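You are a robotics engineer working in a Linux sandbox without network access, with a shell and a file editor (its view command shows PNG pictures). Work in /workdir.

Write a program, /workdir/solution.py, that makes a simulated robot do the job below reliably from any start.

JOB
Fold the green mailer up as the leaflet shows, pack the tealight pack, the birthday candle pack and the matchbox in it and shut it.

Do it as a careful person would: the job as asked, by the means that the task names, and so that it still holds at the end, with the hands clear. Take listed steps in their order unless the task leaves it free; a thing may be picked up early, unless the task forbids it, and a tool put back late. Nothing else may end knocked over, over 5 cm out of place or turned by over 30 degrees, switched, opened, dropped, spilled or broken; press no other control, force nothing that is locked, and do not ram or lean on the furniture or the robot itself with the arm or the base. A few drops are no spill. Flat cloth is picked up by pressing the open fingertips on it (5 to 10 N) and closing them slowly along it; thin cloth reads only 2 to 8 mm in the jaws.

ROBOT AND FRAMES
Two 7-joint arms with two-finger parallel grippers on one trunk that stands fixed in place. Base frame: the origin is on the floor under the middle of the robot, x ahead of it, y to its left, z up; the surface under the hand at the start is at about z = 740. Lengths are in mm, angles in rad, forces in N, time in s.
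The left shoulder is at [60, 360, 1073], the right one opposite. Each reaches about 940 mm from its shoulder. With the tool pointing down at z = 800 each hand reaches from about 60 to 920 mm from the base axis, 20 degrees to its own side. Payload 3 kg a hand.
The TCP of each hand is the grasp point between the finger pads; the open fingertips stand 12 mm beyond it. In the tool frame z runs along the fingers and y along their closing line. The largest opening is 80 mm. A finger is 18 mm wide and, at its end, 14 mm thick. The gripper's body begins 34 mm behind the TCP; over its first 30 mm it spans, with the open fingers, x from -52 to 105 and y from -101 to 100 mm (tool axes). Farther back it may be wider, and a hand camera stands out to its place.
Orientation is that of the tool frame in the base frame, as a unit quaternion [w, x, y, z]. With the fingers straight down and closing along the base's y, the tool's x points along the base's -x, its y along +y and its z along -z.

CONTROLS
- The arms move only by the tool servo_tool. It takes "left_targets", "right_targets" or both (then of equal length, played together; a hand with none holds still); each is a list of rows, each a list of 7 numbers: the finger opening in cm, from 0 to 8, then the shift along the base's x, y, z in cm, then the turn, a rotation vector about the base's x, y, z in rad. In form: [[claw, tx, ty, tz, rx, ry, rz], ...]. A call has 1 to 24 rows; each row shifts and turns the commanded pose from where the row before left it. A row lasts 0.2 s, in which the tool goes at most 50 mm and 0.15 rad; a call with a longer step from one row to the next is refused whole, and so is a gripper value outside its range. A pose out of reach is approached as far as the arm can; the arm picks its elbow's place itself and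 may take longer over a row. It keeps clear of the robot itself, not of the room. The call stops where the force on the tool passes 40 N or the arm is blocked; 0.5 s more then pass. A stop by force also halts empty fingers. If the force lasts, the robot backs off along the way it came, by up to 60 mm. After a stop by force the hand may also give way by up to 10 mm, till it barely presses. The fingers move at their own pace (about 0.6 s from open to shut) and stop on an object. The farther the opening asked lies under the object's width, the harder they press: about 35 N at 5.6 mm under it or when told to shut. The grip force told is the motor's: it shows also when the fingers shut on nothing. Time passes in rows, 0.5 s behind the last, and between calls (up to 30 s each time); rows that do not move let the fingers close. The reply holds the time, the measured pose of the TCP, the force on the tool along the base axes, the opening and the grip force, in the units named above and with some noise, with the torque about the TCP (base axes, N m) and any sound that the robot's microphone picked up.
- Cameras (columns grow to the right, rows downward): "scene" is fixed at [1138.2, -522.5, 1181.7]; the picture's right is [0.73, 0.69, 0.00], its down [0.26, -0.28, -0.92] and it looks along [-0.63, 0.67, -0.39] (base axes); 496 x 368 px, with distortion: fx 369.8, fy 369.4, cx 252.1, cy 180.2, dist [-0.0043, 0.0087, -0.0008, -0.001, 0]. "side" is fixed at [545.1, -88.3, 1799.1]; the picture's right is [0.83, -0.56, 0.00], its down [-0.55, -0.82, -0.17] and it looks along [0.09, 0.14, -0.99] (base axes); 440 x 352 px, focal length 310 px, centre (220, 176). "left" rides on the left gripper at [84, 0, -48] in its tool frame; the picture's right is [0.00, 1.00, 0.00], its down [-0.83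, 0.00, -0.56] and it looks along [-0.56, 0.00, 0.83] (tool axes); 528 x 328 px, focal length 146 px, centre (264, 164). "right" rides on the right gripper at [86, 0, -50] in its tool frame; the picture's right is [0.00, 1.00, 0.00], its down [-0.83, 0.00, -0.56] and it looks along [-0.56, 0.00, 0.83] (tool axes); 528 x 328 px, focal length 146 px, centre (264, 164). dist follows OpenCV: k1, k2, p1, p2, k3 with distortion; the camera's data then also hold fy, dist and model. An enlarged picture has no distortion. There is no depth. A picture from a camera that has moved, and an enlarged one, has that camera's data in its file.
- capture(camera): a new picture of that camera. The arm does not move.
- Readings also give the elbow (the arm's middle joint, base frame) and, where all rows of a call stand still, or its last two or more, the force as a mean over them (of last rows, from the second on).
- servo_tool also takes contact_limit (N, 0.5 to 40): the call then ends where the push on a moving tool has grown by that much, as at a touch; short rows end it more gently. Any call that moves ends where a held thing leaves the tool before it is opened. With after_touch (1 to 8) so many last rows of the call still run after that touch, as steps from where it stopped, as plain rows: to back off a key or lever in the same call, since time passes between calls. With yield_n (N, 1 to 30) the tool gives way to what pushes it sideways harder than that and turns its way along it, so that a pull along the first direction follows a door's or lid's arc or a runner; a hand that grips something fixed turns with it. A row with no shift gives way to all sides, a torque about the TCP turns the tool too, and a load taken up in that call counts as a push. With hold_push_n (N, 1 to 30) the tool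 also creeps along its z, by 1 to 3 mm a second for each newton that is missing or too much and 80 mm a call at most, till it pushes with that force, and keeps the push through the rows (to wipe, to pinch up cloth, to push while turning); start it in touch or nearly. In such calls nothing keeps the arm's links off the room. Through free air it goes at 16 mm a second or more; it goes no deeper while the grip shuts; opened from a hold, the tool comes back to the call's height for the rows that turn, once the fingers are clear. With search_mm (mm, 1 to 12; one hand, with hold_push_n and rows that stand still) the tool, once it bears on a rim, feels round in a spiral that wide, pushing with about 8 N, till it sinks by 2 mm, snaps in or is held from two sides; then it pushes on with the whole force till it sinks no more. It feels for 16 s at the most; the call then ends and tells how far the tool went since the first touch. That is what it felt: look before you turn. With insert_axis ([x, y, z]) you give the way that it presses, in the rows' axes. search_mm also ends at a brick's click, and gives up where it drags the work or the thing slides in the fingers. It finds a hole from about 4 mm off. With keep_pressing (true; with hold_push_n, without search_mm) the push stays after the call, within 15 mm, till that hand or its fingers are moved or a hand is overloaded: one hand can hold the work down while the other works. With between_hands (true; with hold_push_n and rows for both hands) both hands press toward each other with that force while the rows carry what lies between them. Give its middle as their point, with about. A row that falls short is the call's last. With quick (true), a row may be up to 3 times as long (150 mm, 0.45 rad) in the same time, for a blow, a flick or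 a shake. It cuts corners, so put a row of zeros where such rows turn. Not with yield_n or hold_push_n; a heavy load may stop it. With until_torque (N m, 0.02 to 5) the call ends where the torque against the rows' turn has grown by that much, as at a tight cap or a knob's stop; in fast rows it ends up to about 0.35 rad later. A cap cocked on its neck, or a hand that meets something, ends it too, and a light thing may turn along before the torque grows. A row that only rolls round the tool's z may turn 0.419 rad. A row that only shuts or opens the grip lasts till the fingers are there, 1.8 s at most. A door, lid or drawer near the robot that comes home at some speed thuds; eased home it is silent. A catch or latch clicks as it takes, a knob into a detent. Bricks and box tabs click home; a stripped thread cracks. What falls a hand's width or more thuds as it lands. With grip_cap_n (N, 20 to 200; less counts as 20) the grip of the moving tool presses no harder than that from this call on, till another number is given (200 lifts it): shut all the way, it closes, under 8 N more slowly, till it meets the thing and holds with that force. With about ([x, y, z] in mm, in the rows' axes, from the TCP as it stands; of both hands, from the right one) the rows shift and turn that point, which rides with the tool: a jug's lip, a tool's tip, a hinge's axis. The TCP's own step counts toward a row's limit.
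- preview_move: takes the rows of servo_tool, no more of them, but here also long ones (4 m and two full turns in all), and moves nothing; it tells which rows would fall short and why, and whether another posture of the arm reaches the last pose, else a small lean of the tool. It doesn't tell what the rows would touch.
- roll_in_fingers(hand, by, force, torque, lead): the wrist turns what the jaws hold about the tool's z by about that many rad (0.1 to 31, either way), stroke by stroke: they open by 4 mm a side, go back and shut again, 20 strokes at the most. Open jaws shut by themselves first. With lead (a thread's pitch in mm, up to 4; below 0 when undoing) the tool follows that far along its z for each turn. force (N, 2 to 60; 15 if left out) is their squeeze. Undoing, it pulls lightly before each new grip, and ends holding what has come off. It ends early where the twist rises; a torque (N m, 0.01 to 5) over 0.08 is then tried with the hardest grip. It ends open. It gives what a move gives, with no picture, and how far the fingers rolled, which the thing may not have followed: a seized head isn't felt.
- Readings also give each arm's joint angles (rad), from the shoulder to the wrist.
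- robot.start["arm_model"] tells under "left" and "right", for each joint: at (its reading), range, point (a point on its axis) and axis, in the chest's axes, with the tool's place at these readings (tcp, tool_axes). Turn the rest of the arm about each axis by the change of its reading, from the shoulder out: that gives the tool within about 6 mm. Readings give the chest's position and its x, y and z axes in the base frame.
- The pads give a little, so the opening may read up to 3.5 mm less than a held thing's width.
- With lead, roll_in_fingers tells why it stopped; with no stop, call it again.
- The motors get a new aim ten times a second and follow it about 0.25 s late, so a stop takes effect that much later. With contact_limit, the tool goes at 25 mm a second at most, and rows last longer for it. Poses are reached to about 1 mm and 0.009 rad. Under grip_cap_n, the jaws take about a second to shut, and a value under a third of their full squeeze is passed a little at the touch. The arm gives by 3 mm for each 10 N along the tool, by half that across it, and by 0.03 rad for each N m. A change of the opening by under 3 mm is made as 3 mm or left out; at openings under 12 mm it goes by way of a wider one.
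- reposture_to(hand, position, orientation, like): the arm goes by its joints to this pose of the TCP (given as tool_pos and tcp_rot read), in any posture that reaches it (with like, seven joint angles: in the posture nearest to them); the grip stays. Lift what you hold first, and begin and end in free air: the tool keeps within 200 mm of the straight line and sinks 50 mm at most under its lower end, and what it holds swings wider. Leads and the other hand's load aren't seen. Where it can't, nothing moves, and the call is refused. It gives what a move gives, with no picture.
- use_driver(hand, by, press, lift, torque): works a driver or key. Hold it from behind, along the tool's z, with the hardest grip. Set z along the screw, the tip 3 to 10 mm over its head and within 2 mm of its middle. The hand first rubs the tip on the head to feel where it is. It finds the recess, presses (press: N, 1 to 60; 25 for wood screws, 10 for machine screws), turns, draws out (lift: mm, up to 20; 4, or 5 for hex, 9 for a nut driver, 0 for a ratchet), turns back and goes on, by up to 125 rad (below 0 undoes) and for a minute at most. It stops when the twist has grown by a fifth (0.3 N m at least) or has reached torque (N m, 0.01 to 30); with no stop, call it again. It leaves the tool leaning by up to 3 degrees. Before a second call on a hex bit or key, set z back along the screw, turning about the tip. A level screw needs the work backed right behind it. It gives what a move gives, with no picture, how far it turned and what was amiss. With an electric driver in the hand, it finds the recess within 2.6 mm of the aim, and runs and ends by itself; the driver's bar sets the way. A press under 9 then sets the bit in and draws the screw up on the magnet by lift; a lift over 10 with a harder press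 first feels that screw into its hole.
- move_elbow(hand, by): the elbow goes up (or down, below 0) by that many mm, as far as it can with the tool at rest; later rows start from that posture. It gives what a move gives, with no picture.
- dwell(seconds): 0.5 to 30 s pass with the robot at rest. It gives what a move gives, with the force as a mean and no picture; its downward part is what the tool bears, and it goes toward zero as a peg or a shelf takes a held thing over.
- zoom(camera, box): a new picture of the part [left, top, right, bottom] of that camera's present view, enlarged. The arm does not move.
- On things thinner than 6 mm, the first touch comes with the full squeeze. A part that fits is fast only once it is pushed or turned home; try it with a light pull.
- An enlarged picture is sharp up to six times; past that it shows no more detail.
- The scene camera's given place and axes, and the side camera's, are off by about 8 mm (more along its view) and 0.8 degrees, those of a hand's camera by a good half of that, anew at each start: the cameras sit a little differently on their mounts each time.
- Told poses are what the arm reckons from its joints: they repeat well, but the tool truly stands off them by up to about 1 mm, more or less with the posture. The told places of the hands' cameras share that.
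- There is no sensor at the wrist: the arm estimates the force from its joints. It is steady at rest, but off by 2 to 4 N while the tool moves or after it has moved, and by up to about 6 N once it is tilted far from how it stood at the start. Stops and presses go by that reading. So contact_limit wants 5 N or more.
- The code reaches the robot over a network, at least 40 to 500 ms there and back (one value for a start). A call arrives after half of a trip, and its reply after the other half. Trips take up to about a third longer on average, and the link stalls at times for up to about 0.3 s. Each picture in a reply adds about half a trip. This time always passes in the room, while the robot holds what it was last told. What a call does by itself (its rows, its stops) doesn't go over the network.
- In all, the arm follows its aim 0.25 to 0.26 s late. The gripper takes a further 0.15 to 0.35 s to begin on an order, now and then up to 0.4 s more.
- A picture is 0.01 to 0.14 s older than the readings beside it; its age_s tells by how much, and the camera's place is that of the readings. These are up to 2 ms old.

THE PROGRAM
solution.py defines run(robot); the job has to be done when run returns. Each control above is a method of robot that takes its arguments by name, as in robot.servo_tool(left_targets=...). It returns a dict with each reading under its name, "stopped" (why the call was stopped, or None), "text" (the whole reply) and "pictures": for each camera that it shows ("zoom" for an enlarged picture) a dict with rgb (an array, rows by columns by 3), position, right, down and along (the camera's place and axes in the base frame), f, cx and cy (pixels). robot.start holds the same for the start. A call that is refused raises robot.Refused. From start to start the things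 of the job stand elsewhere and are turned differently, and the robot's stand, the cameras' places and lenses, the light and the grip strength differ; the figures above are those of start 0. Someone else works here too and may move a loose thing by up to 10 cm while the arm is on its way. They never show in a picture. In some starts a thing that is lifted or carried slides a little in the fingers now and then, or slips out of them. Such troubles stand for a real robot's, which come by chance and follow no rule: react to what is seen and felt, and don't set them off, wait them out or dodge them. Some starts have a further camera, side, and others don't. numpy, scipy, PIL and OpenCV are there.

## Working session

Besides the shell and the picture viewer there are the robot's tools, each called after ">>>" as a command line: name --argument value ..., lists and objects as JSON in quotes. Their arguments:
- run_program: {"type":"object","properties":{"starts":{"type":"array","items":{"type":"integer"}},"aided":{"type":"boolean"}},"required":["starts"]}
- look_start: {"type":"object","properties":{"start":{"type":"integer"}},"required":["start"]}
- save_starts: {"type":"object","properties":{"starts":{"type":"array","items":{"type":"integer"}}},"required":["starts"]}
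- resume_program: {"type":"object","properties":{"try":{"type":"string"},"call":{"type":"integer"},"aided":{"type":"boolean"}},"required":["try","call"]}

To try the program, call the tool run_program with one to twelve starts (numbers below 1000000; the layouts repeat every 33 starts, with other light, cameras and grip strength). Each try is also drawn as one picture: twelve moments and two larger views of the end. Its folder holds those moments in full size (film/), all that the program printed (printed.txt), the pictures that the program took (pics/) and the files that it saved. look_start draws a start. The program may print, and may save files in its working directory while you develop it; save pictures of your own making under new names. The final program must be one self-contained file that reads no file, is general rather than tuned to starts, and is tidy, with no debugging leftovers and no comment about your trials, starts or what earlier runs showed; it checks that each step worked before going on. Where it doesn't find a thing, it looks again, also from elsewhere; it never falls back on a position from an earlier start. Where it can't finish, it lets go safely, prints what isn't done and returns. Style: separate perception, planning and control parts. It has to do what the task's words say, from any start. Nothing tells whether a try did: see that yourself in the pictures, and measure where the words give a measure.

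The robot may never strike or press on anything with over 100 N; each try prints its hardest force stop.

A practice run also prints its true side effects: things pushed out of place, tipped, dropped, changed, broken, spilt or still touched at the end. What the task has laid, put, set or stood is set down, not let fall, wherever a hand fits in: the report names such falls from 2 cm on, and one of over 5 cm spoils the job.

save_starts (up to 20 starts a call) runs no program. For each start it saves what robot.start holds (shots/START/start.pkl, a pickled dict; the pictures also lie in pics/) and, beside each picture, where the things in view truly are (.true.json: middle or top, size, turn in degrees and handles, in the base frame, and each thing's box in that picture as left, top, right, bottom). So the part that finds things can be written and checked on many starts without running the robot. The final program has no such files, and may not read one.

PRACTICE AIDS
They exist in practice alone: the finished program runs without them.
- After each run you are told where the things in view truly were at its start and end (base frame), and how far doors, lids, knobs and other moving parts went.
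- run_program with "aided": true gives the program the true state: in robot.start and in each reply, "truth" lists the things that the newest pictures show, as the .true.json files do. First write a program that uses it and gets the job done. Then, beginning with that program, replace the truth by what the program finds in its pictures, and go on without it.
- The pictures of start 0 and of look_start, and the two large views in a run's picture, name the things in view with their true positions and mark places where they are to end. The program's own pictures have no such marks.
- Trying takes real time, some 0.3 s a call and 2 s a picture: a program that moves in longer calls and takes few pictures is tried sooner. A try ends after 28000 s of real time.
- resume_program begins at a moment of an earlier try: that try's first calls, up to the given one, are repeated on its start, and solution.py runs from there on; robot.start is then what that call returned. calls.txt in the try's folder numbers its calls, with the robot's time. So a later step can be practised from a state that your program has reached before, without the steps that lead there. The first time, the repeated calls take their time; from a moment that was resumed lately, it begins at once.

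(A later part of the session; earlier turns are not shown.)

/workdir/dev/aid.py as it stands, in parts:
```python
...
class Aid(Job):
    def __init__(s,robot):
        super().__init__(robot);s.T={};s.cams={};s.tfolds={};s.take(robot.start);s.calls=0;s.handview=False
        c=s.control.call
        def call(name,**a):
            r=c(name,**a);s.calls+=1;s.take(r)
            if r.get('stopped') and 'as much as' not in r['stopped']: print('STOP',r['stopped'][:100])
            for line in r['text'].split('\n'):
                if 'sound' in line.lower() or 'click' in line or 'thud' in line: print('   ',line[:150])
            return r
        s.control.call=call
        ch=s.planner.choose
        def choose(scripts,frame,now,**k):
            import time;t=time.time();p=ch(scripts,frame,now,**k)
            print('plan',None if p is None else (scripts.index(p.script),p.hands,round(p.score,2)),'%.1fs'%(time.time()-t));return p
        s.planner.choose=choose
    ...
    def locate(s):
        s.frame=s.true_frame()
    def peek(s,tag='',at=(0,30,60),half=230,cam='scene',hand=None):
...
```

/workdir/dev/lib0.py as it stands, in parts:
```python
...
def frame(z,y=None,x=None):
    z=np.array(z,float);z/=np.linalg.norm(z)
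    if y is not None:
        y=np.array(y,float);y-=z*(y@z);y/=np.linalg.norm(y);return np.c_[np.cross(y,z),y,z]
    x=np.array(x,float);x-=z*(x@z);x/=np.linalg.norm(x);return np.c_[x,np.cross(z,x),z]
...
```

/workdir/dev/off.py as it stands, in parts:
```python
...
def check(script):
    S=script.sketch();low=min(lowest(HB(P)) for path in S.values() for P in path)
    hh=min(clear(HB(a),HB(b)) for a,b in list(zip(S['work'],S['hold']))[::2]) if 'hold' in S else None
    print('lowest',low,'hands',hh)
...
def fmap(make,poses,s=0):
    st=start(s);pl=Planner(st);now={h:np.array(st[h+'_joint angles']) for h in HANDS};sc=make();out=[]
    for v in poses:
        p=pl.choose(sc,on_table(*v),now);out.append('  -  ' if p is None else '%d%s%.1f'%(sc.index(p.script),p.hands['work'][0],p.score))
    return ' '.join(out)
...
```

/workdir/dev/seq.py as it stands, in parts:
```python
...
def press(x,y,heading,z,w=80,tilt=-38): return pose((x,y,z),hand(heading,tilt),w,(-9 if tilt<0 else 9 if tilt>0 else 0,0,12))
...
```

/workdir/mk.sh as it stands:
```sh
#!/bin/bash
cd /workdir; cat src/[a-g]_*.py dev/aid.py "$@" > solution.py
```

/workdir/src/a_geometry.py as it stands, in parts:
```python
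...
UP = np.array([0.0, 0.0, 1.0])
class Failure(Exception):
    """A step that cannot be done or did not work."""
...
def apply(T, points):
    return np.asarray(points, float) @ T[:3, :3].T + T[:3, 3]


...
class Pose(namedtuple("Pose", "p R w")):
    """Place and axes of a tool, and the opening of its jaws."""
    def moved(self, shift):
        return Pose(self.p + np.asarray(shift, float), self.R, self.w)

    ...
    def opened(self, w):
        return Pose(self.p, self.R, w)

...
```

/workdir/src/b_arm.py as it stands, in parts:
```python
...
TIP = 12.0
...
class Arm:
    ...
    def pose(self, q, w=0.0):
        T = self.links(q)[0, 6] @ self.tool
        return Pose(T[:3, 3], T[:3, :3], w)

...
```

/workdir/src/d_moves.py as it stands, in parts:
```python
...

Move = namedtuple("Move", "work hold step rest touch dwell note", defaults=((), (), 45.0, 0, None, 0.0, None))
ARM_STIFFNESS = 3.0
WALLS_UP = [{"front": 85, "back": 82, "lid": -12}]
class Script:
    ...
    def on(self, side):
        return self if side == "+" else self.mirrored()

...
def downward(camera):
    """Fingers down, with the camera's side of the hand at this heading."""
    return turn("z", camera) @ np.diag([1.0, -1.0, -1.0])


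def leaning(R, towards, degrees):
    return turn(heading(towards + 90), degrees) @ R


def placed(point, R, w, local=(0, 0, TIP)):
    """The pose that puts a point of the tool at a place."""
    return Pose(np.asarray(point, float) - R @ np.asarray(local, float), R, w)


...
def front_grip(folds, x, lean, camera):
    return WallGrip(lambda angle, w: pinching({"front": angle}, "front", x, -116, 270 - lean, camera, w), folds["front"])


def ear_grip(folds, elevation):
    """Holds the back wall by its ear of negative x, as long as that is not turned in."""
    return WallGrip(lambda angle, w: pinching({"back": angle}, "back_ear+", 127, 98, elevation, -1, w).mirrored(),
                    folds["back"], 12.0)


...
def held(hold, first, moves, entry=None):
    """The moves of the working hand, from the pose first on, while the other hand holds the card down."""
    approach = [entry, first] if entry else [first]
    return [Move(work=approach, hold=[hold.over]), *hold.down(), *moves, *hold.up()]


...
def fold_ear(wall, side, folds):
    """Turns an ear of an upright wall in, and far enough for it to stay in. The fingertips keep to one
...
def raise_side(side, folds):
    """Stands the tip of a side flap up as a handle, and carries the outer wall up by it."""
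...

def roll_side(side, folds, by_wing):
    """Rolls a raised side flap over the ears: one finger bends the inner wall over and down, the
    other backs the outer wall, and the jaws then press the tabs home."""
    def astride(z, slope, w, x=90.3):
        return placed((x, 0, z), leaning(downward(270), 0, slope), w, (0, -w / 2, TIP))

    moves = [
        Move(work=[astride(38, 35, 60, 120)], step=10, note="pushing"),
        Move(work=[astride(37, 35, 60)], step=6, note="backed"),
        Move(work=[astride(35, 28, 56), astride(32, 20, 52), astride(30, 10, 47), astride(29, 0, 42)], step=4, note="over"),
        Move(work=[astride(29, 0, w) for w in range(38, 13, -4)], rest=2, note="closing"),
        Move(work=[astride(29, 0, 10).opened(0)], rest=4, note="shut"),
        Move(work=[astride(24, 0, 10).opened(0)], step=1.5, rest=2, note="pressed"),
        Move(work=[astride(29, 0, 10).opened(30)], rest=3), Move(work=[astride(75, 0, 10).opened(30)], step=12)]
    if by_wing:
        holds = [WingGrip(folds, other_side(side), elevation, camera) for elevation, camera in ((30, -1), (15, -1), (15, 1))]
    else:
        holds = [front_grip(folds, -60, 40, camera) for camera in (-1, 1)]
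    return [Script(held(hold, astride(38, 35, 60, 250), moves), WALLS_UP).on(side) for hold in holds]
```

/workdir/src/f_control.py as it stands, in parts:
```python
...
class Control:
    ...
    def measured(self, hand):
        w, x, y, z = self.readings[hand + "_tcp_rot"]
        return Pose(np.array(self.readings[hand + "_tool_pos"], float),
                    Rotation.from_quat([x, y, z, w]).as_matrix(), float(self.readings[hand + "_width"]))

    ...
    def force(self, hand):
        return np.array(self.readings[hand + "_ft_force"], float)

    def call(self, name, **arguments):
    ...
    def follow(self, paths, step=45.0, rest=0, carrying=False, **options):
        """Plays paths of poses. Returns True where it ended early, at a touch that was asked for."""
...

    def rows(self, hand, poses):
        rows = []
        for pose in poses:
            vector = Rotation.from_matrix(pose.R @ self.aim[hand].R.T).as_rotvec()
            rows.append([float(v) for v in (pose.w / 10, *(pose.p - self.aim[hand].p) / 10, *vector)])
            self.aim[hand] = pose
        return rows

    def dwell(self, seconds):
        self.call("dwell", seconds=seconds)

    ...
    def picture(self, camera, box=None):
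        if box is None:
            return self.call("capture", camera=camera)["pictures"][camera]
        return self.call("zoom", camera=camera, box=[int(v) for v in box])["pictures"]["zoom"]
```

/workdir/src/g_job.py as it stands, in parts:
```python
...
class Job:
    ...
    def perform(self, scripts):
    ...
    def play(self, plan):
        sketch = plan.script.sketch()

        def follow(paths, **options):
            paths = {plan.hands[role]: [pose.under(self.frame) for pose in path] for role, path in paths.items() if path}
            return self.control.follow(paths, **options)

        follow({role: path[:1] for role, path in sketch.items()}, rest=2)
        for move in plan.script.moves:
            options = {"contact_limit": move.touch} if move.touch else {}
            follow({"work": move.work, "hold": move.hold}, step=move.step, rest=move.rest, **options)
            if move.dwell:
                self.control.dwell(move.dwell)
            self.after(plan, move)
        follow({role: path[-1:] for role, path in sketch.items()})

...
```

```bash
cd /workdir; python3 - <<'E'
s=open('src/d_moves.py').read()
a=s.index('def roll_side')
s=s[:a]+'''def roll_side(side, folds, first):
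    """Rolls a raised side flap over the ears. One finger bends the inner wall over and down while the
    other backs the outer wall; the palm flattens the wall's top, and the jaws bring the tabs to their slots."""
    def astride(z, slope, w, x=90.3):
        return placed((x, 0, z), leaning(downward(270), 0, slope), w, (0, -w / 2, TIP))

    def upright(z, w, x=85.0):
        return Pose(np.array([x, 0.0, z]), downward(270), w)

    moves = [
        Move(work=[astride(38, 35, 60, 120)], step=10),
        Move(work=[astride(37, 35, 60)], step=6, note="backed"),
        Move(work=[astride(35, 28, 56), astride(32, 20, 52), astride(30, 10, 47), astride(29, 0, 42)], step=4, note="over"),
        Move(work=[astride(29, 0, w) for w in range(38, 13, -4)], rest=2, note="closing"),
        Move(work=[upright(40, 14, 83), upright(35, 14, 83)], step=2),
        Move(work=[upright(35, 14, 83)], push=14.0, rest=8, note="touching"),
        Move(work=[upright(35, 34, 83)], push=24.0, rest=23, dwell=6.0, note="flat"),
        Move(work=[upright(35, 34, 83)], push=15.0, rest=6),
        Move(work=[upright(35, 20, 83), upright(35, 0, 83)], push=15.0, rest=15, dwell=2.0, note="shut"),
        Move(work=[upright(35, 14, 83)], push=24.0, rest=15, dwell=6.0, note="seated"),
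        Move(work=[upright(40, 30)], rest=3), Move(work=[upright(90, 30)], step=12)]
    holds = [ear_grip(folds, elevation) for elevation in (55, 60)] if first else [
        front_grip(folds, -60, 40, camera) for camera in (-1, 1)]
    return [Script(held(hold, astride(38, 35, 60, 250), moves), WALLS_UP).on(side) for hold in holds]
'''
s=s.replace('Move = namedtuple("Move", "work hold step rest touch dwell note", defaults=((), (), 45.0, 0, None, 0.0, None))','Move = namedtuple("Move", "work hold step rest touch push dwell note", defaults=((), (), 45.0, 0, None, None, 0.0, None))')
open('src/d_moves.py','w').write(s)
s=open('src/g_job.py').read()
s=s.replace('''            follow({"work": move.work, "hold": move.hold}, step=move.step, rest=move.rest, **options)
''','''            if move.push:
                self.control.press(plan.hands["work"], [pose.w for pose in move.work], move.push, move.rest)
            else:
                follow({"work": move.work, "hold": move.hold}, step=move.step, rest=move.rest, **options)
''')
open('src/g_job.py','w').write(s)
s=open('src/f_control.py').read()
s=s.replace('''    def rows(self, hand, poses):''','''    def press(self, hand, openings, newtons, rest):
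        """Presses along the tool with a steady force while the jaws go through the openings."""
        rows = [[w / 10, 0, 0, 0, 0, 0, 0] for w in openings + openings[-1:] * rest]
        stopped = self.call("servo_tool", **{hand + "_targets": rows}, hold_push_n=newtons, keep_pressing=True)["stopped"]
        self.aim[hand] = self.measured(hand).opened(openings[-1])
        if stopped and "left the tool" not in stopped:
            raise Failure("a press was stopped: " + stopped)

    def rows(self, hand, poses):''')
open('src/f_control.py','w').write(s)
s=open('dev/aid.py').read()
s=s.replace("""            for line in r['text'].split('\\n'):
                if 'sound' in line.lower() or 'click' in line or 'thud' in line: print('   ',line[:150])
""","""            for k in r:
                if k not in robot.start and k not in('stopped','text','pictures','truth') and 'mean' not in k: print('    ',k,str(r[k])[:150])
            if a.get('hold_push_n') and s.verbose: print(r['text'][:400])
""").replace("s.handview=False","s.handview=False;s.verbose=False")
open('dev/aid.py','w').write(s)
E
cat > dev/x5.py <<'E'
def main(j):
    j.tfolds.update(front=84,back=78)
    for wall,side in(('back','+'),('front','+')):
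        j.locate();j.perform(fold_ear(wall,side,j.tfolds));j.peek('ear done')
    j.handview=True
    j.locate();j.perform(raise_side('+',j.tfolds));j.peek('raised');j.verbose=True
    j.locate();j.perform(roll_side('+',j.tfolds,True));j.peek('done')
E
./mk.sh dev/x5.py; cat > /tmp/t.py <<'E'
exec(open('/workdir/dev/off.py').read())
f={'front':84,'back':70}
for sc in roll_side('+',f,True): check(sc)
P=[(530,135,-74),(600,100,-75),(520,0,-90),(560,0,-90),(560,60,-80)]
print(fmap(lambda:roll_side('+',f,True),P,8));print(fmap(lambda:roll_side('-',f,True),P,8))
E
python3 /tmp/t.py
```

```text
lowest (9.8, 'cam') hands (74.5, 'palm2', 'blk')
lowest (18.3, 'cam') hands (69.7, 'palm2', 'blk')
0r1.0 0r1.0 0r1.0 0r1.0 0r1.0
0l1.0   -   0l1.0 0l1.0 0l1.0
```

>>> resume_program --try "036_start8" --call 80 --aided true

```text
start 8: the program ran to its end; ended at 391 s after 115 calls; force stops 0; side effects: none; picture: runs/058_start8/film.png
truly, at the start (base frame, mm): green mailer middle [536.0, 137.0, 741.0], turned -71.0 degrees; tealight pack middle [744.0, -168.0, 749.0], turned 167.0 degrees; green mailer inside top [540.0, 139.0, 743.0], turned -71.0 degrees; birthday candle pack middle [743.0, -15.0, 748.0], turned 124.0 degrees; matchbox middle [812.0, 34.0, 748.0], turned 137.0 degrees; green mailer left back ear middle [586.0, 272.0, 741.0], turned to 0.0 degrees (shut 90.0, open 0.0); green mailer left wall top middle [486.0, 286.0, 741.0], turned to 0.0 degrees (shut 90.0, open 0.0); green mailer left outer wall middle [498.0, 252.0, 741.0], turned to -0.0 degrees (shut 90.0, open 0.0); green mailer left inner wall middle [475.0, 319.0, 741.0], turned to 0.0 degrees (shut 90.0, open 0.0); green mailer left lid wing middle [676.0, 292.0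, 741.0], turned to 0.0 degrees (shut 90.0, open 0.0); green mailer back wall middle [623.0, 167.0, 741.0], turned to -0.0 degrees (shut 90.0, open 0.0); green mailer right inner wall middle [598.0, -45.0, 741.0], turned to 0.0 degrees (shut 90.0, open 0.0); green mailer left front ear middle [415.0, 214.0, 741.0], turned to -0.0 degrees (shut 90.0, open 0.0); green mailer right wall top middle [587.0, -11.0, 741.0], turned to 0.0 degrees (shut 90.0, open 0.0); green mailer lid middle [708.0, 196.0, 741.0], turned to -0.0 degrees (shut 90.0, open 0.0); green mailer right outer wall middle [575.0, 23.0, 741.0], turned to -0.0 degrees (shut 90.0, open 0.0)
truly, at the end (base frame, mm): green mailer middle [536.0, 139.0, 741.0], turned -75.0 degrees; tealight pack middle [744.0, -168.0, 749.0], turned 167.0 degrees; green mailer inside top [540.0, 140.0, 743.0], turned -75.0 degrees; birthday candle pack middle [743.0, -15.0, 748.0], turned 124.0 degrees; matchbox middle [812.0, 34.0, 748.0], turned 137.0 degrees; green mailer tuck flap middle [654.0, 171.0, 940.0], turned to -4.3 degrees (shut 90.0, open 0.0); green mailer right lid wing middle [649.0, 65.0, 860.0], turned to 1.4 degrees (shut 90.0, open 0.0); green mailer left lid wing middle [582.0, 248.0, 866.0], turned to 48.3 degrees (shut 90.0, open 0.0); green mailer lid middle [623.0, 163.0, 859.0], turned to -10.1 degrees (shut 90.0, open 0.0); green mailer right inner wall middle [562.0, 45.0, 807.0], turned to 65.8 degrees (shut 90.0, open 0.0); green mailer right wall top middle [570.0, 15.0, 795.0], turned to 48.7 degrees (shut 90.0, open 0.0); green mailer right back ear middle [597.0, 63.0, 777.0], turned to 78.8 degrees (shut 90.0, open 0.0); green mailer right front ear middle [524.0, 44.0, 775.0], turned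 to 82.0 degrees (shut 90.0, open 0.0); green mailer right outer wall middle [565.0, 34.0, 767.0], turned to 50.7 degrees (shut 90.0, open 0.0); green mailer front wall middle [476.0, 123.0, 774.0], turned to 84.1 degrees (shut 90.0, open 0.0); green mailer back wall middle [598.0, 156.0, 774.0], turned to 80.0 degrees (shut 90.0, open 0.0)
truly, parts that move: green mailer left back ear turns from 90 (shut) to 0 (open) degrees: 0 at the start, -6.8 to 1 on the way, 1 at the end; green mailer left wall top turns from 90 (shut) to 0 (open) degrees: 0 at the start, -0.3 to 0.7 on the way, -0.3 at the end; green mailer left outer wall turns from 90 (shut) to 0 (open) degrees: -0 at the start, -0 to 2.5 on the way, 0.6 at the end; green mailer left inner wall turns from 90 (shut) to 0 (open) degrees: 0 at the start, -0.4 to 0.5 on the way, 0.3 at the end; green mailer left lid wing turns from 90 (shut) to 0 (open) degrees: 0 at the start, 0 to 73.9 on the way, 48.3 at the end; green mailer back wall turns from 90 (shut) to 0 (open) degrees: -0 at the start, -0 to 106.3 on the way, 80 at the end; green mailer right inner wall turns from 90 (shut) to 0 (open) degrees: 0 at the start, 0 to 129.4 on the way, 65.8 at the end; green mailer left front ear turns from 90 (shut) to 0 (open) degrees: -0 at the start, -0.9 to -0 on the way, -0.8 at the end
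_force: 35.8
left_joint angles: [-0.075, 0.473, 0.178, 2.307, 1.326, 0.496, -2.447]
left_elbow: [277.0, 362.1, 1317.1]
right_tool_pos: [564.2, 56.4, 773.6]
right_tcp_rot: [0.005
     right_still pressing with 15
     right joints allow a turn about the tool's z of [2.094, -4.538]
time_s: 365.5
left_tool_pos: [560.4, 273.5, 781.2]
left_tcp_rot: [0.24, 0.571, 0.765, -0.177]
left_ft_force: [1.7, -1.4, 7.9]
left_mean force: [1.4, -1.35, 7.77]
left_torque: [0.16, -0.03, 0.04]
left_width: 2.8
left_finger_force: 35.8
left_joint angles: [-0.075, 0.473, 0.178, 2.307, 1.328, 0.496, -2.447]
left_elbow: [277.0, 362.1, 1317.1]
right_tool_pos: [563.8, 57.3, 774.1]
right_tcp_rot: [0.004,
     right_still pressing with 15
     1.34 times; it has an f, cx and cy of its own 
#103 shut | tuck=-4? wing+=1? lid=-10? wing-=48 fe+=89 front=84 be+=90 back=90? outer+=89 top+=85 fe-=-1? be-=-1 outer-=1 inner+=82 | box [1.6 2.7 1. ] 2 0 | l[1.6 1.1 7.9] r[-1.3 -6.5 15.3] w 2.8 20.4
     right_still pressing with 24
     right joints allow a turn about the tool's z of [2.094, -4.538]
time_s: 373.2
left_tool_pos: [560.3, 273.5, 781.2]
left_tcp_rot: [0.24, 0.571, 0.765, -0.177]
left_ft_force: [1.0, -0.7, 8.0]
left_mean force: [1.66, -1.14, 7.3]
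left_torque: [-0.13, -0.16, 0.05]
left_width: 2.8
left_finger_force: 35.6
left_joint angles: [-0.077, 0.475, 0.18, 2.307, 1.33, 0.496, -2.449]
left_elbow: [277.0, 362.1, 1317.1]
right_tool_pos: [564.9, 57.1, 774.6]
right_tcp_rot: [0.004, 
     right_still pressing with 24
     1.34 times; it has an f, cx and cy of its own 
#107 seated | tuck=-4? wing+=1? lid=-10? wing-=48 fe+=90 front=84? be+=90 back=90 outer+=90 top+=78 fe-=-1? be-=-1 outer-=1 inner+=91 | box [1.6 2.7 1. ] 2 0 | l[1.4 1.1 7.3] r[ 1.  -7.6 24.9] w 2.8 18.3
     right joints allow a turn about the tool's z of [2.094, -4.538]
     right joints allow a turn about the tool's z of [2.094, -4.538]
     left joints allow a turn about the tool's z of [1.222, -4.538]
     left joints allow a turn about the tool's z of [1.222, -4.538]
     left joints allow a turn about the tool's z of [1.222, -4.363]
     left joints allow a turn about the tool's z of [1.92, -3.84]
     right joints allow a turn about the tool's z of [2.094, -4.189]
     2.11 times; it has an f, cx and cy of its own 
#115 done | tuck=-4 wing+=1 lid=-10 wing-=48 fe+=82 front=84 be+=79 back=80 outer+=51 top+=49 fe-=-1? be-=1? outer-=1? inner+=66 | box [-4.9 -1.6  1. ] -1 0 | l[ 1.1  0.8 -0.9] r[-0.  -2.3 -0.3] w 39.8 30.2
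```

```bash
cd /workdir; grep -E '^#|^plan|STOP' runs/058_start8/printed.txt | cut -c1-230; grep -vE '^#|^plan|^left_|^right_|^time|joints allow|times;' runs/058_start8/printed.txt | sort | uniq -c | head -20; sed -n 176,190p runs/058_start8/calls.txt
```

```text
plan (0, {'work': 'right', 'hold': 'left'}, 0.97) 0.2s
#15 pushed | tuck=-4? lid=-9? wing-=48? fe+=-1 front=84 be+=118 back=76 fe-=-1 be-=-1 | box [ 0.7 -0.3  1. ] -1 0 | l[-1.3 -4.2 19.6] r[ 0.3 -1.2 -1. ] w 79.7 0.0
#20 ear done | tuck=-4 wing+=1 lid=-10 wing-=48 fe+=-1 front=84? be+=68 back=72 fe-=-1 be-=-1 | box [0. 1. 1.] 0 0 | l[ 0.1  0.7 -0.3] r[-2.7 -2.5 -0.6] w 79.7 0.0
plan (0, {'work': 'right', 'hold': 'left'}, 1.06) 0.3s
#32 pushed | tuck=-4? wing+=1? lid=-10? wing-=48? fe+=128 front=89 be+=68 back=72 top+=1 fe-=-1 be-=-1 | box [-0.1  3.2  2. ] 0 0 | l[ 1.7 -0.9 18.9] r[ 1.1 -0.6  1.4] w 79.7 0.0
#37 ear done | tuck=-4 wing+=1 lid=-10 wing-=48 fe+=75 front=81? be+=68 back=72 top+=1? fe-=-1 be-=-1 inner+=1? | box [-0.4  2.2  1. ] 0 0 | l[1.3 1.5 0.1] r[-1.6  0.2 -0.3] w 79.7 0.0
plan (0, {'work': 'right', 'hold': 'left'}, 0.45) 1.0s
#53 caught | tuck=-4? wing+=1? lid=-10? wing-=48? fe+=75 front=90 be+=68? back=72 top+=13 fe-=-1 be-=-1 inner+=31 | box [-3.  0.  1.] 1 0 | l[-6.3  0.1 11.6] r[ 9.1 -0.5  5.3] w 2.9 78.8
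#62 carried | tuck=-4? wing+=1 lid=-10? wing-=48? fe+=90 front=90 be+=89 back=67 outer+=89 top+=-1 fe-=-1 be-=-1? outer-=1 inner+=22 | box [ 1.1 -0.1  3. ] -0 1 | l[-0.6 -0.3  9.3] r[ 0.9 -0.1  0.8] w 2.9 2.8
#71 raised | tuck=-4 wing+=1 lid=-10 wing-=48 fe+=81 front=84 be+=68 back=67 outer+=47 fe-=-1 be-=-1? outer-=1? inner+=36 | box [0.1 0.1 1. ] -0 0 | l[-0.3  1.4  0.3] r[-1.7 -1.   1.6] w 39.9 49.8
plan (0, {'work': 'right', 'hold': 'left'}, 1.03) 0.3s
#84 backed | tuck=-4? wing+=1 lid=-10? wing-=48 fe+=90 front=84? be+=90 back=89? outer+=90 top+=11 fe-=-1? be-=-1 outer-=1 inner+=83 | box [1.3 1.8 2. ] 2 0 | l[-1.2  1.1  7.5] r[ 0.  -1.4  2.7] w 2.8 60.1
#87 over | tuck=-4? wing+=1? lid=-10? wing-=48 fe+=90 front=80 be+=90 back=90 outer+=90 top+=11 fe-=-1? outer-=1 inner+=129 | box [0.1 1.1 2. ] 1 0 | l[-1.4  0.2  7.7] r[-1.  -0.2  2.8] w 2.8 42.1
#90 closing | tuck=-4? wing+=1? lid=-10? wing-=48 fe+=90 front=80? be+=90 back=90 outer+=90 top+=47 fe-=-1? be-=-1 outer-=1 inner+=123 | box [1.3 1.8 2. ] 1 0 | l[ 1.3 -0.2  8.6] r[-5.4 -2.3  1.5] w 2.8 15.5
#94 touching | tuck=-4? wing+=1? lid=-10? wing-=48 fe+=90 front=80? be+=90 back=90 outer+=90 top+=50 fe-=-1? be-=-1 outer-=1 inner+=121 | box [1.3 1.8 1. ] 1 0 | l[2.8 1.6 8.3] r[ 0.9 -8.2 14.9] w 2.8 15.0
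#98 flat | tuck=-4? wing+=1? lid=-10? wing-=48 fe+=90 front=84 be+=90 back=90? outer+=90 top+=90 fe-=-1? be-=-1 outer-=1 inner+=71 | box [1.6 2.7 1. ] 2 0 | l[2.7 1.6 7.8] r[ -1.4 -10.6  23.7] w 2.8 33.9
#103 shut | tuck=-4? wing+=1? lid=-10? wing-=48 fe+=89 front=84 be+=90 back=90? outer+=89 top+=85 fe-=-1? be-=-1 outer-=1 inner+=82 | box [1.6 2.7 1. ] 2 0 | l[1.6 1.1 7.9] r[-1.3 -6.5 15.3] w 2.8 20.4
#107 seated | tuck=-4? wing+=1? lid=-10? wing-=48 fe+=90 front=84? be+=90 back=90 outer+=90 top+=78 fe-=-1? be-=-1 outer-=1 inner+=91 | box [1.6 2.7 1. ] 2 0 | l[1.4 1.1 7.3] r[ 1.  -7.6 24.9] w 2.8 18.3
#115 done | tuck=-4 wing+=1 lid=-10 wing-=48 fe+=82 front=84 be+=79 back=80 outer+=51 top+=49 fe-=-1? be-=1? outer-=1? inner+=66 | box [-4.9 -1.6  1. ] -1 0 | l[ 1.1  0.8 -0.9] r[-0.  -2.3 -0.3] w 39.8 30.2
      1      right_still pressing with 14
      3      right_still pressing with 15
      4      right_still pressing with 24
176 357.8 s dwell
177 358.1 s zoom
178 358.5 s capture
179 360.8 s servo_tool
180 365.5 s servo_tool
181 368.3 s dwell
182 368.5 s zoom
183 368.9 s capture
184 373.2 s servo_tool
185 380.0 s dwell
186 380.2 s zoom
187 380.6 s capture
188 382.3 s servo_tool
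189 384.1 s servo_tool
190 385.1 s servo_tool
```

```bash
cd /workdir; python3 - <<'E'
s=open('dev/aid.py').read()
a=s.index("            for k in r:");b=s.index("            return r")
s=s[:a]+"""            for k in r:
                if 'sound' in k or 'hear' in k or (k not in('text','pictures','truth') and isinstance(r[k],str) and re.search('click|thud|crack',r[k])): print('    ',k,str(r[k])[:150])
"""+s[b:]
open('dev/aid.py','w').write(s)
E
cat > dev/x5.py <<'E'
def main(j):
    j.locate();c=j.control
    def show(t):
        c.picture('right');print(t,apply(np.linalg.inv(j.frame),c.measured('right').p),{k:j.tfolds.get(k) for k in('outer+','top+','inner+','front','back')},j.frame[:3,:3].T@c.force('right'),c.readings['right_width'],c.readings['right_finger_force'],apply(np.linalg.inv(j.frame),j.T['green mailer']['centre']))
    for w,n,rest in((34,4,10),(20,4,4),(9,4,8),(9,14,10),(9,25,20),(14,25,20),(14,10,6)):
        c.press('right',[w],n,rest);show((w,n))
    P=c.aim['right']
    c.follow({'right':[P.moved(UP*5).opened(24)]},rest=3);show('open')
    c.follow({'right':[P.moved(UP*60).opened(24)]},step=10);j.peek('up');c.dwell(30);j.peek('waited')
E
./mk.sh dev/x5.py
```

```text
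(no output)
```

>>> resume_program --try "058_start8" --call 178 --aided true

```text
start 8: the program ran to its end; ended at 422 s after 25 calls; force stops 0; side effects: parcel left back ear is still touched; picture: runs/059_start8/film.png
truly, at the start (base frame, mm): green mailer middle [536.0, 137.0, 741.0], turned -71.0 degrees; tealight pack middle [744.0, -168.0, 749.0], turned 167.0 degrees; green mailer inside top [540.0, 139.0, 743.0], turned -71.0 degrees; birthday candle pack middle [743.0, -15.0, 748.0], turned 124.0 degrees; matchbox middle [812.0, 34.0, 748.0], turned 137.0 degrees; green mailer left back ear middle [586.0, 272.0, 741.0], turned to 0.0 degrees (shut 90.0, open 0.0); green mailer left wall top middle [486.0, 286.0, 741.0], turned to 0.0 degrees (shut 90.0, open 0.0); green mailer left outer wall middle [498.0, 252.0, 741.0], turned to -0.0 degrees (shut 90.0, open 0.0); green mailer left inner wall middle [475.0, 319.0, 741.0], turned to 0.0 degrees (shut 90.0, open 0.0); green mailer left lid wing middle [676.0, 292.0, 741.0], turned to 0.0 degrees (shut 90.0, open 0.0); green mailer back wall middle [623.0, 167.0, 741.0], turned to -0.0 degrees (shut 90.0, open 0.0); green mailer right inner wall middle [598.0, -45.0, 741.0], turned to 0.0 degrees (shut 90.0, open 0.0); green mailer left front ear middle [415.0, 214.0, 741.0], turned to -0.0 degrees (shut 90.0, open 0.0); green mailer right wall top middle [587.0, -11.0, 741.0], turned to 0.0 degrees (shut 90.0, open 0.0); green mailer lid middle [708.0, 196.0, 741.0], turned to -0.0 degrees (shut 90.0, open 0.0); green mailer right outer wall middle [575.0, 23.0, 741.0], turned to -0.0 degrees (shut 90.0, open 0.0)
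truly, at the end (base frame, mm): green mailer middle [539.0, 134.0, 743.0], turned -74.0 degrees; tealight pack middle [744.0, -168.0, 749.0], turned 167.0 degrees; green mailer inside top [543.0, 135.0, 745.0], turned -74.0 degrees; birthday candle pack middle [743.0, -15.0, 748.0], turned 124.0 degrees; matchbox middle [812.0, 34.0, 748.0], turned 137.0 degrees; green mailer left back ear middle [564.0, 258.0, 772.0], turned to 0.1 degrees (shut 90.0, open 0.0); green mailer right inner wall middle [566.0, 42.0, 811.0], turned to 66.9 degrees (shut 90.0, open 0.0); green mailer right wall top middle [575.0, 12.0, 800.0], turned to 48.3 degrees (shut 90.0, open 0.0); green mailer right back ear middle [595.0, 61.0, 777.0], turned to 86.7 degrees (shut 90.0, open 0.0); green mailer right front ear middle [529.0, 39.0, 779.0], turned to 81.9 degrees (shut 90.0, open 0.0); green mailer right outer wall middle [570.0, 30.0, 771.0], turned to 50.8 degrees (shut 90.0, open 0.0); green mailer left outer wall middle [505.0, 250.0, 742.0], turned to 1.3 degrees (shut 90.0, open 0.0); green mailer left wall top middle [495.0, 284.0, 742.0], turned to -0.3 degrees (shut 90.0, open 0.0); green mailer right lid wing middle [633.0, 59.0, 868.0], turned to 1.4 degrees (shut 90.0, open 0.0); green mailer left lid wing middle [562.0, 240.0, 867.0], turned to 48.3 degrees (shut 90.0, open 0.0); green mailer left inner wall middle [485.0, 318.0, 741.0], turned to 0.3 degrees (shut 90.0, open 0.0)
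truly, parts that move: green mailer left back ear turns from 90 (shut) to 0 (open) degrees: 0 at the start, -1.6 to 0.1 on the way, 0.1 at the end; green mailer left wall top turns from 90 (shut) to 0 (open) degrees: 0 at the start, -0.3 to 0.7 on the way, -0.3 at the end; green mailer left outer wall turns from 90 (shut) to 0 (open) degrees: -0 at the start, -0 to 1.3 on the way, 1.3 at the end; green mailer left inner wall turns from 90 (shut) to 0 (open) degrees: 0 at the start, 0 to 0.5 on the way, 0.3 at the end; green mailer left lid wing turns from 90 (shut) to 0 (open) degrees: 0 at the start, 0 to 48.3 on the way, 48.3 at the end; green mailer back wall turns from 90 (shut) to 0 (open) degrees: -0 at the start, -0 to 90.3 on the way, 90.2 at the end; green mailer right inner wall turns from 90 (shut) to 0 (open) degrees: 0 at the start, 0 to 129.4 on the way, 66.9 at the end; green mailer left front ear turns from 90 (shut) to 0 (open) degrees: -0 at the start, -0.8 to -0 on the way, -0.8 at the end
(34, 4) [81.4 -2.2 34.5] {'outer+': 89.0, 'top+': 81.9, 'inner+': 79.2, 'front': 84.4, 'back': 90.0} [-2.3 -2.4  4.5] 34.0 0.1 [-0.2 -0.5  2. ]
(20, 4) [81.4 -2.4 34.8] {'outer+': 89.1, 'top+': 79.9, 'inner+': 88.7, 'front': 84.4, 'back': 90.0} [-4.5 -0.8  4.2] 20.2 0.8 [-0.2 -0.5  1. ]
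(9, 4) [83.3 -2.8 36. ] {'outer+': 90.3, 'top+': 68.9, 'inner+': 108.8, 'front': 84.4, 'back': 90.2} [ 0.7 -4.7  4.2] 10.9 9.1 [-1.2 -0.2  2. ]
(9, 14) [83.2 -2.8 35.8] {'outer+': 90.3, 'top+': 68.9, 'inner+': 108.9, 'front': 84.4, 'back': 90.2} [ 1.4 -6.8 13.5] 10.8 8.8 [-1.2 -0.2  1. ]
(9, 25) [83.2 -2.6 35.7] {'outer+': 90.3, 'top+': 69.0, 'inner+': 108.9, 'front': 84.4, 'back': 90.3} [  3.6 -11.9  24. ] 10.8 9.0 [-1.2 -0.2  1. ]
(14, 25) [82.8 -2.1 35.8] {'outer+': 90.4, 'top+': 69.4, 'inner+': 108.5, 'front': 84.4, 'back': 90.3} [  3.7 -10.   24.8] 13.9 0.0 [-0.9  0.7  1. ]
(14, 10) [83.  -2.2 35.9] {'outer+': 90.4, 'top+': 69.1, 'inner+': 108.7, 'front': 84.4, 'back': 90.3} [ 0.8 -3.6 10.4] 13.9 0.1 [-0.9  0.7  1. ]
open [81.8 -3.  36.6] {'outer+': 89.1, 'top+': 69.5, 'inner+': 98.2, 'front': 84.4, 'back': 90.2} [-3.3 -2.1  0.4] 23.9 0.3 [-1.2 -0.2  2. ]
#22 up | outer+=51 inner+=67 top+=48 fe+=82 be+=87 outer-=1 wing-=48 front=84? back=90? wing+=1 lid=-10? | box [-0.5 -1.5  3. ] -2 1 | l[ 1.3 -0.3  7.1] r[-1.6 -3.2 -1.5] w 2.8 23.8
#25 waited | outer+=51 inner+=67 top+=48 fe+=82 be+=87 outer-=1 wing-=48 front=84? back=90? wing+=1 lid=-10? | box [-0.8 -2.4  3. ] -2 1 | l[ 1.1 -0.2  6.1] r[-2.5 -3.3 -1.4] w 2.8 23.8
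```

```bash
cd /workdir; sed -i 's/for w,n,rest in(.*$/for w,n,rest in((34,4,10),(20,4,4),(0,4,8),(0,14,10),(0,28,10),(0,28,22),(14,28,20),(14,10,6)):/' dev/x5.py; ./mk.sh dev/x5.py
```

```text
(no output)
```

>>> resume_program --try "058_start8" --call 178 --aided true

```text
start 8: the program ran to its end; ended at 383 s after 18 calls; force stops 1, the hardest at 52 N; side effects: parcel left back ear is still touched; parcel right roll is still touched; picture: runs/060_start8/film.png
truly, at the start (base frame, mm): green mailer middle [536.0, 137.0, 741.0], turned -71.0 degrees; tealight pack middle [744.0, -168.0, 749.0], turned 167.0 degrees; green mailer inside top [540.0, 139.0, 743.0], turned -71.0 degrees; birthday candle pack middle [743.0, -15.0, 748.0], turned 124.0 degrees; matchbox middle [812.0, 34.0, 748.0], turned 137.0 degrees; green mailer left back ear middle [586.0, 272.0, 741.0], turned to 0.0 degrees (shut 90.0, open 0.0); green mailer left wall top middle [486.0, 286.0, 741.0], turned to 0.0 degrees (shut 90.0, open 0.0); green mailer left outer wall middle [498.0, 252.0, 741.0], turned to -0.0 degrees (shut 90.0, open 0.0); green mailer left inner wall middle [475.0, 319.0, 741.0], turned to 0.0 degrees (shut 90.0, open 0.0); green mailer left lid wing middle [676.0, 292.0, 741.0], turned to 0.0 degrees (shut 90.0, open 0.0); green mailer back wall middle [623.0, 167.0, 741.0], turned to -0.0 degrees (shut 90.0, open 0.0); green mailer right inner wall middle [598.0, -45.0, 741.0], turned to 0.0 degrees (shut 90.0, open 0.0); green mailer left front ear middle [415.0, 214.0, 741.0], turned to -0.0 degrees (shut 90.0, open 0.0); green mailer right wall top middle [587.0, -11.0, 741.0], turned to 0.0 degrees (shut 90.0, open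 0.0); green mailer lid middle [708.0, 196.0, 741.0], turned to -0.0 degrees (shut 90.0, open 0.0); green mailer right outer wall middle [575.0, 23.0, 741.0], turned to -0.0 degrees (shut 90.0, open 0.0)
truly, at the end (base frame, mm): green mailer middle [541.0, 136.0, 742.0], turned -73.0 degrees; tealight pack middle [744.0, -168.0, 749.0], turned 167.0 degrees; green mailer inside top [545.0, 137.0, 743.0], turned -73.0 degrees; birthday candle pack middle [743.0, -15.0, 748.0], turned 124.0 degrees; matchbox middle [812.0, 34.0, 748.0], turned 137.0 degrees; green mailer right inner wall middle [565.0, 58.0, 775.0], turned to 89.6 degrees (shut 90.0, open 0.0); green mailer right outer wall middle [567.0, 51.0, 774.0], turned to 89.6 degrees (shut 90.0, open 0.0); green mailer left back ear middle [565.0, 260.0, 773.0], turned to -0.4 degrees (shut 90.0, open 0.0); green mailer right front ear middle [534.0, 45.0, 774.0], turned to 89.5 degrees (shut 90.0, open 0.0); green mailer right wall top middle [566.0, 54.0, 807.0], turned to 89.7 degrees (shut 90.0, open 0.0); green mailer right back ear middle [597.0, 64.0, 773.0], turned to 89.5 degrees (shut 90.0, open 0.0); green mailer left outer wall middle [505.0, 251.0, 742.0], turned to 0.6 degrees (shut 90.0, open 0.0); green mailer left wall top middle [495.0, 286.0, 742.0], turned to -0.3 degrees (shut 90.0, open 0.0); green mailer left lid wing middle [562.0, 240.0, 867.0], turned to 48.3 degrees (shut 90.0, open 0.0); green mailer left inner wall middle [484.0, 319.0, 743.0], turned to 0.3 degrees (shut 90.0, open 0.0); green mailer front wall middle [484.0, 118.0, 774.0], turned to 87.8 degrees (shut 90.0, open 0.0)
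truly, parts that move: green mailer left back ear turns from 90 (shut) to 0 (open) degrees: 0 at the start, -0.9 to 0 on the way, -0.4 at the end; green mailer left wall top turns from 90 (shut) to 0 (open) degrees: 0 at the start, -0.3 to 0 on the way, -0.3 at the end; green mailer left outer wall turns from 90 (shut) to 0 (open) degrees: -0 at the start, -0 to 0.7 on the way, 0.6 at the end; green mailer left inner wall turns from 90 (shut) to 0 (open) degrees: 0 at the start, 0 to 0.3 on the way, 0.3 at the end; green mailer left lid wing turns from 90 (shut) to 0 (open) degrees: 0 at the start, 0 to 48.3 on the way, 48.3 at the end; green mailer back wall turns from 90 (shut) to 0 (open) degrees: -0 at the start, -0 to 90.5 on the way, 90.4 at the end; green mailer right inner wall turns from 90 (shut) to 0 (open) degrees: 0 at the start, 0 to 111.6 on the way, 89.6 at the end; green mailer left front ear turns from 90 (shut) to 0 (open) degrees: -0 at the start, -0 to -0 on the way, -0 at the end
(34, 4) [81.3 -2.4 34.8] {'outer+': 89.0, 'top+': 81.9, 'inner+': 79.2, 'front': 84.4, 'back': 90.0} [-1.9 -2.7  4.6] 34.0 0.3 [-0.2 -0.6  2. ]
(20, 4) [81.2 -2.8 34.8] {'outer+': 89.1, 'top+': 80.2, 'inner+': 88.4, 'front': 84.4, 'back': 90.0} [-4.4 -0.8  4.3] 20.2 0.5 [-0.2 -0.6  1. ]
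(0, 4) [83.1 -3.1 36.2] {'outer+': 90.3, 'top+': 68.4, 'inner+': 111.6, 'front': 84.4, 'back': 90.4} [ 0.5 -3.1  4.4] 9.2 36.1 [-2.1  0.   2. ]
(0, 14) [83.2 -2.8 35.9] {'outer+': 90.3, 'top+': 68.4, 'inner+': 111.6, 'front': 84.4, 'back': 90.4} [ 1.6 -4.6 13.7] 9.2 36.0 [-2.1  0.   1. ]
(0, 28) [83.1 -2.7 35.9] {'outer+': 90.3, 'top+': 68.6, 'inner+': 111.4, 'front': 84.4, 'back': 90.4} [  4.5 -11.5  28.3] 9.2 36.0 [-2.1  0.   1. ]
(0, 28) [83.  -2.5 35.8] {'outer+': 90.3, 'top+': 69.0, 'inner+': 111.0, 'front': 84.4, 'back': 90.5} [  4.4 -10.9  27.9] 9.2 35.6 [-2.1  0.   1. ]
STOP stopped in row 1 (right hand): the force on the tool passed its limit at 52 N (the readings are from
     heard click, click
FAILURE a press was stopped: stopped in row 1 (right hand): the force on the tool passed its limit at 52 N (the readings are from after the stop); the commanded pose is now the measured one
#18 failed | outer+=90 inner+=90 top+=90 fe+=90 outer-=1 wing-=48 front=88 back=90? be+=90 | box [-2.1  0.   2. ] -1 0 | l[-0.2  2.9  0.6] r[-1.2 -0.1  1. ] w 2.8 18.8
```

```bash
cd /workdir; python3 - <<'E'
s=open('src/f_control.py').read()
s=s.replace('''newtons, rest):''','''newtons, rest, **options):''').replace('''hold_push_n=newtons, keep_pressing=True)["stopped"]''','''hold_push_n=newtons, keep_pressing=True,
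                            **options)["stopped"]''')
open('src/f_control.py','w').write(s)
E
sed -i 's/for w,n,rest in(.*$/for w,n,rest in((34,4,10),(20,4,4),(0,4,10),(0,14,10),(0,20,10),(0,25,22),(0,28,22),(14,20,20)):/; s/c.press(.right.,\[w\],n,rest)/c.press("right",[w],n,rest,grip_cap_n=20)/' dev/x5.py; sed -i "s/if 'sound' in k or 'hear' in k or/if 'hear' in k or/" dev/aid.py; ./mk.sh dev/x5.py
```

```text
(no output)
```

>>> resume_program --try "058_start8" --call 178 --aided true

```text
start 8: the program ran to its end; ended at 430 s after 27 calls; force stops 0; side effects: parcel left back ear is still touched; picture: runs/061_start8/film.png
truly, at the start (base frame, mm): green mailer middle [536.0, 137.0, 741.0], turned -71.0 degrees; tealight pack middle [744.0, -168.0, 749.0], turned 167.0 degrees; green mailer inside top [540.0, 139.0, 743.0], turned -71.0 degrees; birthday candle pack middle [743.0, -15.0, 748.0], turned 124.0 degrees; matchbox middle [812.0, 34.0, 748.0], turned 137.0 degrees; green mailer left back ear middle [586.0, 272.0, 741.0], turned to 0.0 degrees (shut 90.0, open 0.0); green mailer left wall top middle [486.0, 286.0, 741.0], turned to 0.0 degrees (shut 90.0, open 0.0); green mailer left outer wall middle [498.0, 252.0, 741.0], turned to -0.0 degrees (shut 90.0, open 0.0); green mailer left inner wall middle [475.0, 319.0, 741.0], turned to 0.0 degrees (shut 90.0, open 0.0); green mailer left lid wing middle [676.0, 292.0, 741.0], turned to 0.0 degrees (shut 90.0, open 0.0); green mailer back wall middle [623.0, 167.0, 741.0], turned to -0.0 degrees (shut 90.0, open 0.0); green mailer right inner wall middle [598.0, -45.0, 741.0], turned to 0.0 degrees (shut 90.0, open 0.0); green mailer left front ear middle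 [415.0, 214.0, 741.0], turned to -0.0 degrees (shut 90.0, open 0.0); green mailer right wall top middle [587.0, -11.0, 741.0], turned to 0.0 degrees (shut 90.0, open 0.0); green mailer lid middle [708.0, 196.0, 741.0], turned to -0.0 degrees (shut 90.0, open 0.0); green mailer right outer wall middle [575.0, 23.0, 741.0], turned to -0.0 degrees (shut 90.0, open 0.0)
truly, at the end (base frame, mm): green mailer middle [540.0, 135.0, 743.0], turned -73.0 degrees; tealight pack middle [744.0, -168.0, 749.0], turned 167.0 degrees; green mailer inside top [544.0, 136.0, 745.0], turned -73.0 degrees; birthday candle pack middle [743.0, -15.0, 748.0], turned 124.0 degrees; matchbox middle [812.0, 34.0, 748.0], turned 137.0 degrees; green mailer right wall top middle [564.0, 54.0, 810.0], turned to 87.8 degrees (shut 90.0, open 0.0); green mailer left back ear middle [565.0, 259.0, 772.0], turned to -0.1 degrees (shut 90.0, open 0.0); green mailer right inner wall middle [563.0, 57.0, 778.0], turned to 91.5 degrees (shut 90.0, open 0.0); green mailer right outer wall middle [565.0, 50.0, 778.0], turned to 89.6 degrees (shut 90.0, open 0.0); green mailer right front ear middle [532.0, 44.0, 777.0], turned to 89.5 degrees (shut 90.0, open 0.0); green mailer right back ear middle [595.0, 63.0, 776.0], turned to 89.5 degrees (shut 90.0, open 0.0); green mailer left outer wall middle [506.0, 250.0, 742.0], turned to 1.1 degrees (shut 90.0, open 0.0); green mailer left wall top middle [495.0, 285.0, 742.0], turned to -0.3 degrees (shut 90.0, open 0.0); green mailer right lid wing middle [634.0, 59.0, 867.0], turned to 1.3 degrees (shut 90.0, open 0.0); green mailer left lid wing middle [562.0, 240.0, 867.0], turned to 48.3 degrees (shut 90.0, open 0.0); green mailer left inner wall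 middle [485.0, 319.0, 742.0], turned to 0.3 degrees (shut 90.0, open 0.0)
truly, parts that move: green mailer left back ear turns from 90 (shut) to 0 (open) degrees: 0 at the start, -0.9 to 0 on the way, -0.1 at the end; green mailer left wall top turns from 90 (shut) to 0 (open) degrees: 0 at the start, -0.3 to 0 on the way, -0.3 at the end; green mailer left outer wall turns from 90 (shut) to 0 (open) degrees: -0 at the start, -0 to 1.1 on the way, 1.1 at the end; green mailer left inner wall turns from 90 (shut) to 0 (open) degrees: 0 at the start, 0 to 0.3 on the way, 0.3 at the end; green mailer left lid wing turns from 90 (shut) to 0 (open) degrees: 0 at the start, 0 to 48.3 on the way, 48.3 at the end; green mailer back wall turns from 90 (shut) to 0 (open) degrees: -0 at the start, -0 to 90.3 on the way, 90.3 at the end; green mailer right inner wall turns from 90 (shut) to 0 (open) degrees: 0 at the start, 0 to 110.1 on the way, 91.5 at the end; green mailer left front ear turns from 90 (shut) to 0 (open) degrees: -0 at the start, -0 to -0 on the way, -0 at the end
(34, 4) [81.3 -2.4 34.8] {'outer+': 89.0, 'top+': 81.9, 'inner+': 79.2, 'front': 84.4, 'back': 90.0} [-1.9 -2.7  4.6] 34.0 0.3 [-0.2 -0.6  1. ]
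(20, 4) [81.4 -2.9 34.9] {'outer+': 89.1, 'top+': 79.9, 'inner+': 88.7, 'front': 84.4, 'back': 90.0} [-3.8 -0.9  4.2] 20.3 0.7 [-0.2 -0.6  1. ]
(0, 4) [83.5 -3.4 36.1] {'outer+': 90.3, 'top+': 70.0, 'inner+': 110.1, 'front': 84.4, 'back': 90.2} [ 3.4 -3.6  3.4] 9.2 17.9 [-1.1 -0.3  2. ]
(0, 14) [83.4 -3.3 36. ] {'outer+': 90.4, 'top+': 70.0, 'inner+': 110.0, 'front': 84.4, 'back': 90.2} [ 5.8 -7.6 14.9] 9.2 18.0 [-1.1 -0.3  1. ]
(0, 20) [83.3 -3.3 35.9] {'outer+': 90.4, 'top+': 70.6, 'inner+': 109.5, 'front': 84.4, 'back': 90.2} [  7.  -10.7  21.1] 9.2 18.3 [-1.1 -0.3  1. ]
(0, 25) [83.3 -3.  35.1] {'outer+': 90.3, 'top+': 75.8, 'inner+': 104.4, 'front': 84.4, 'back': 90.3} [  6.9 -11.4  26.3] 9.4 18.6 [-1.1 -0.3  1. ]
     heard click, click
(0, 28) [83.2 -2.3 34.7] {'outer+': 90.4, 'top+': 80.5, 'inner+': 99.8, 'front': 87.0, 'back': 90.3} [  7.6 -12.4  28.4] 9.5 18.6 [-2.1  0.   1. ]
(14, 20) [82.1 -2.4 33.7] {'outer+': 90.4, 'top+': 89.0, 'inner+': 91.4, 'front': 87.3, 'back': 90.3} [ 3.3 -6.9 19.8] 13.4 0.1 [-2.1  0.   1. ]
open [81.4 -2.4 33.9] {'outer+': 90.4, 'top+': 88.2, 'inner+': 91.4, 'front': 87.8, 'back': 90.3} [ 1.1 -2.9  9.9] 23.5 0.1 [-2.1  0.   1. ]
#24 up | outer+=90 inner+=92 top+=88 fe+=90 outer-=1 wing-=48 front=88? back=90? wing+=1 be+=90 | box [-1.4 -1.2  2. ] -1 0 | l[-1.6  2.4  6.8] r[ 0.1 -1.5 -1.1] w 2.8 23.5
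#27 waited | outer+=90 inner+=92 top+=88 fe+=90 outer-=1 wing-=48 front=88? back=90? wing+=1 be+=90 | box [-1.4 -1.2  3. ] -1 1 | l[-0.2  1.4  5.6] r[-0.  -1.5 -1.2] w 2.8 23.5
```

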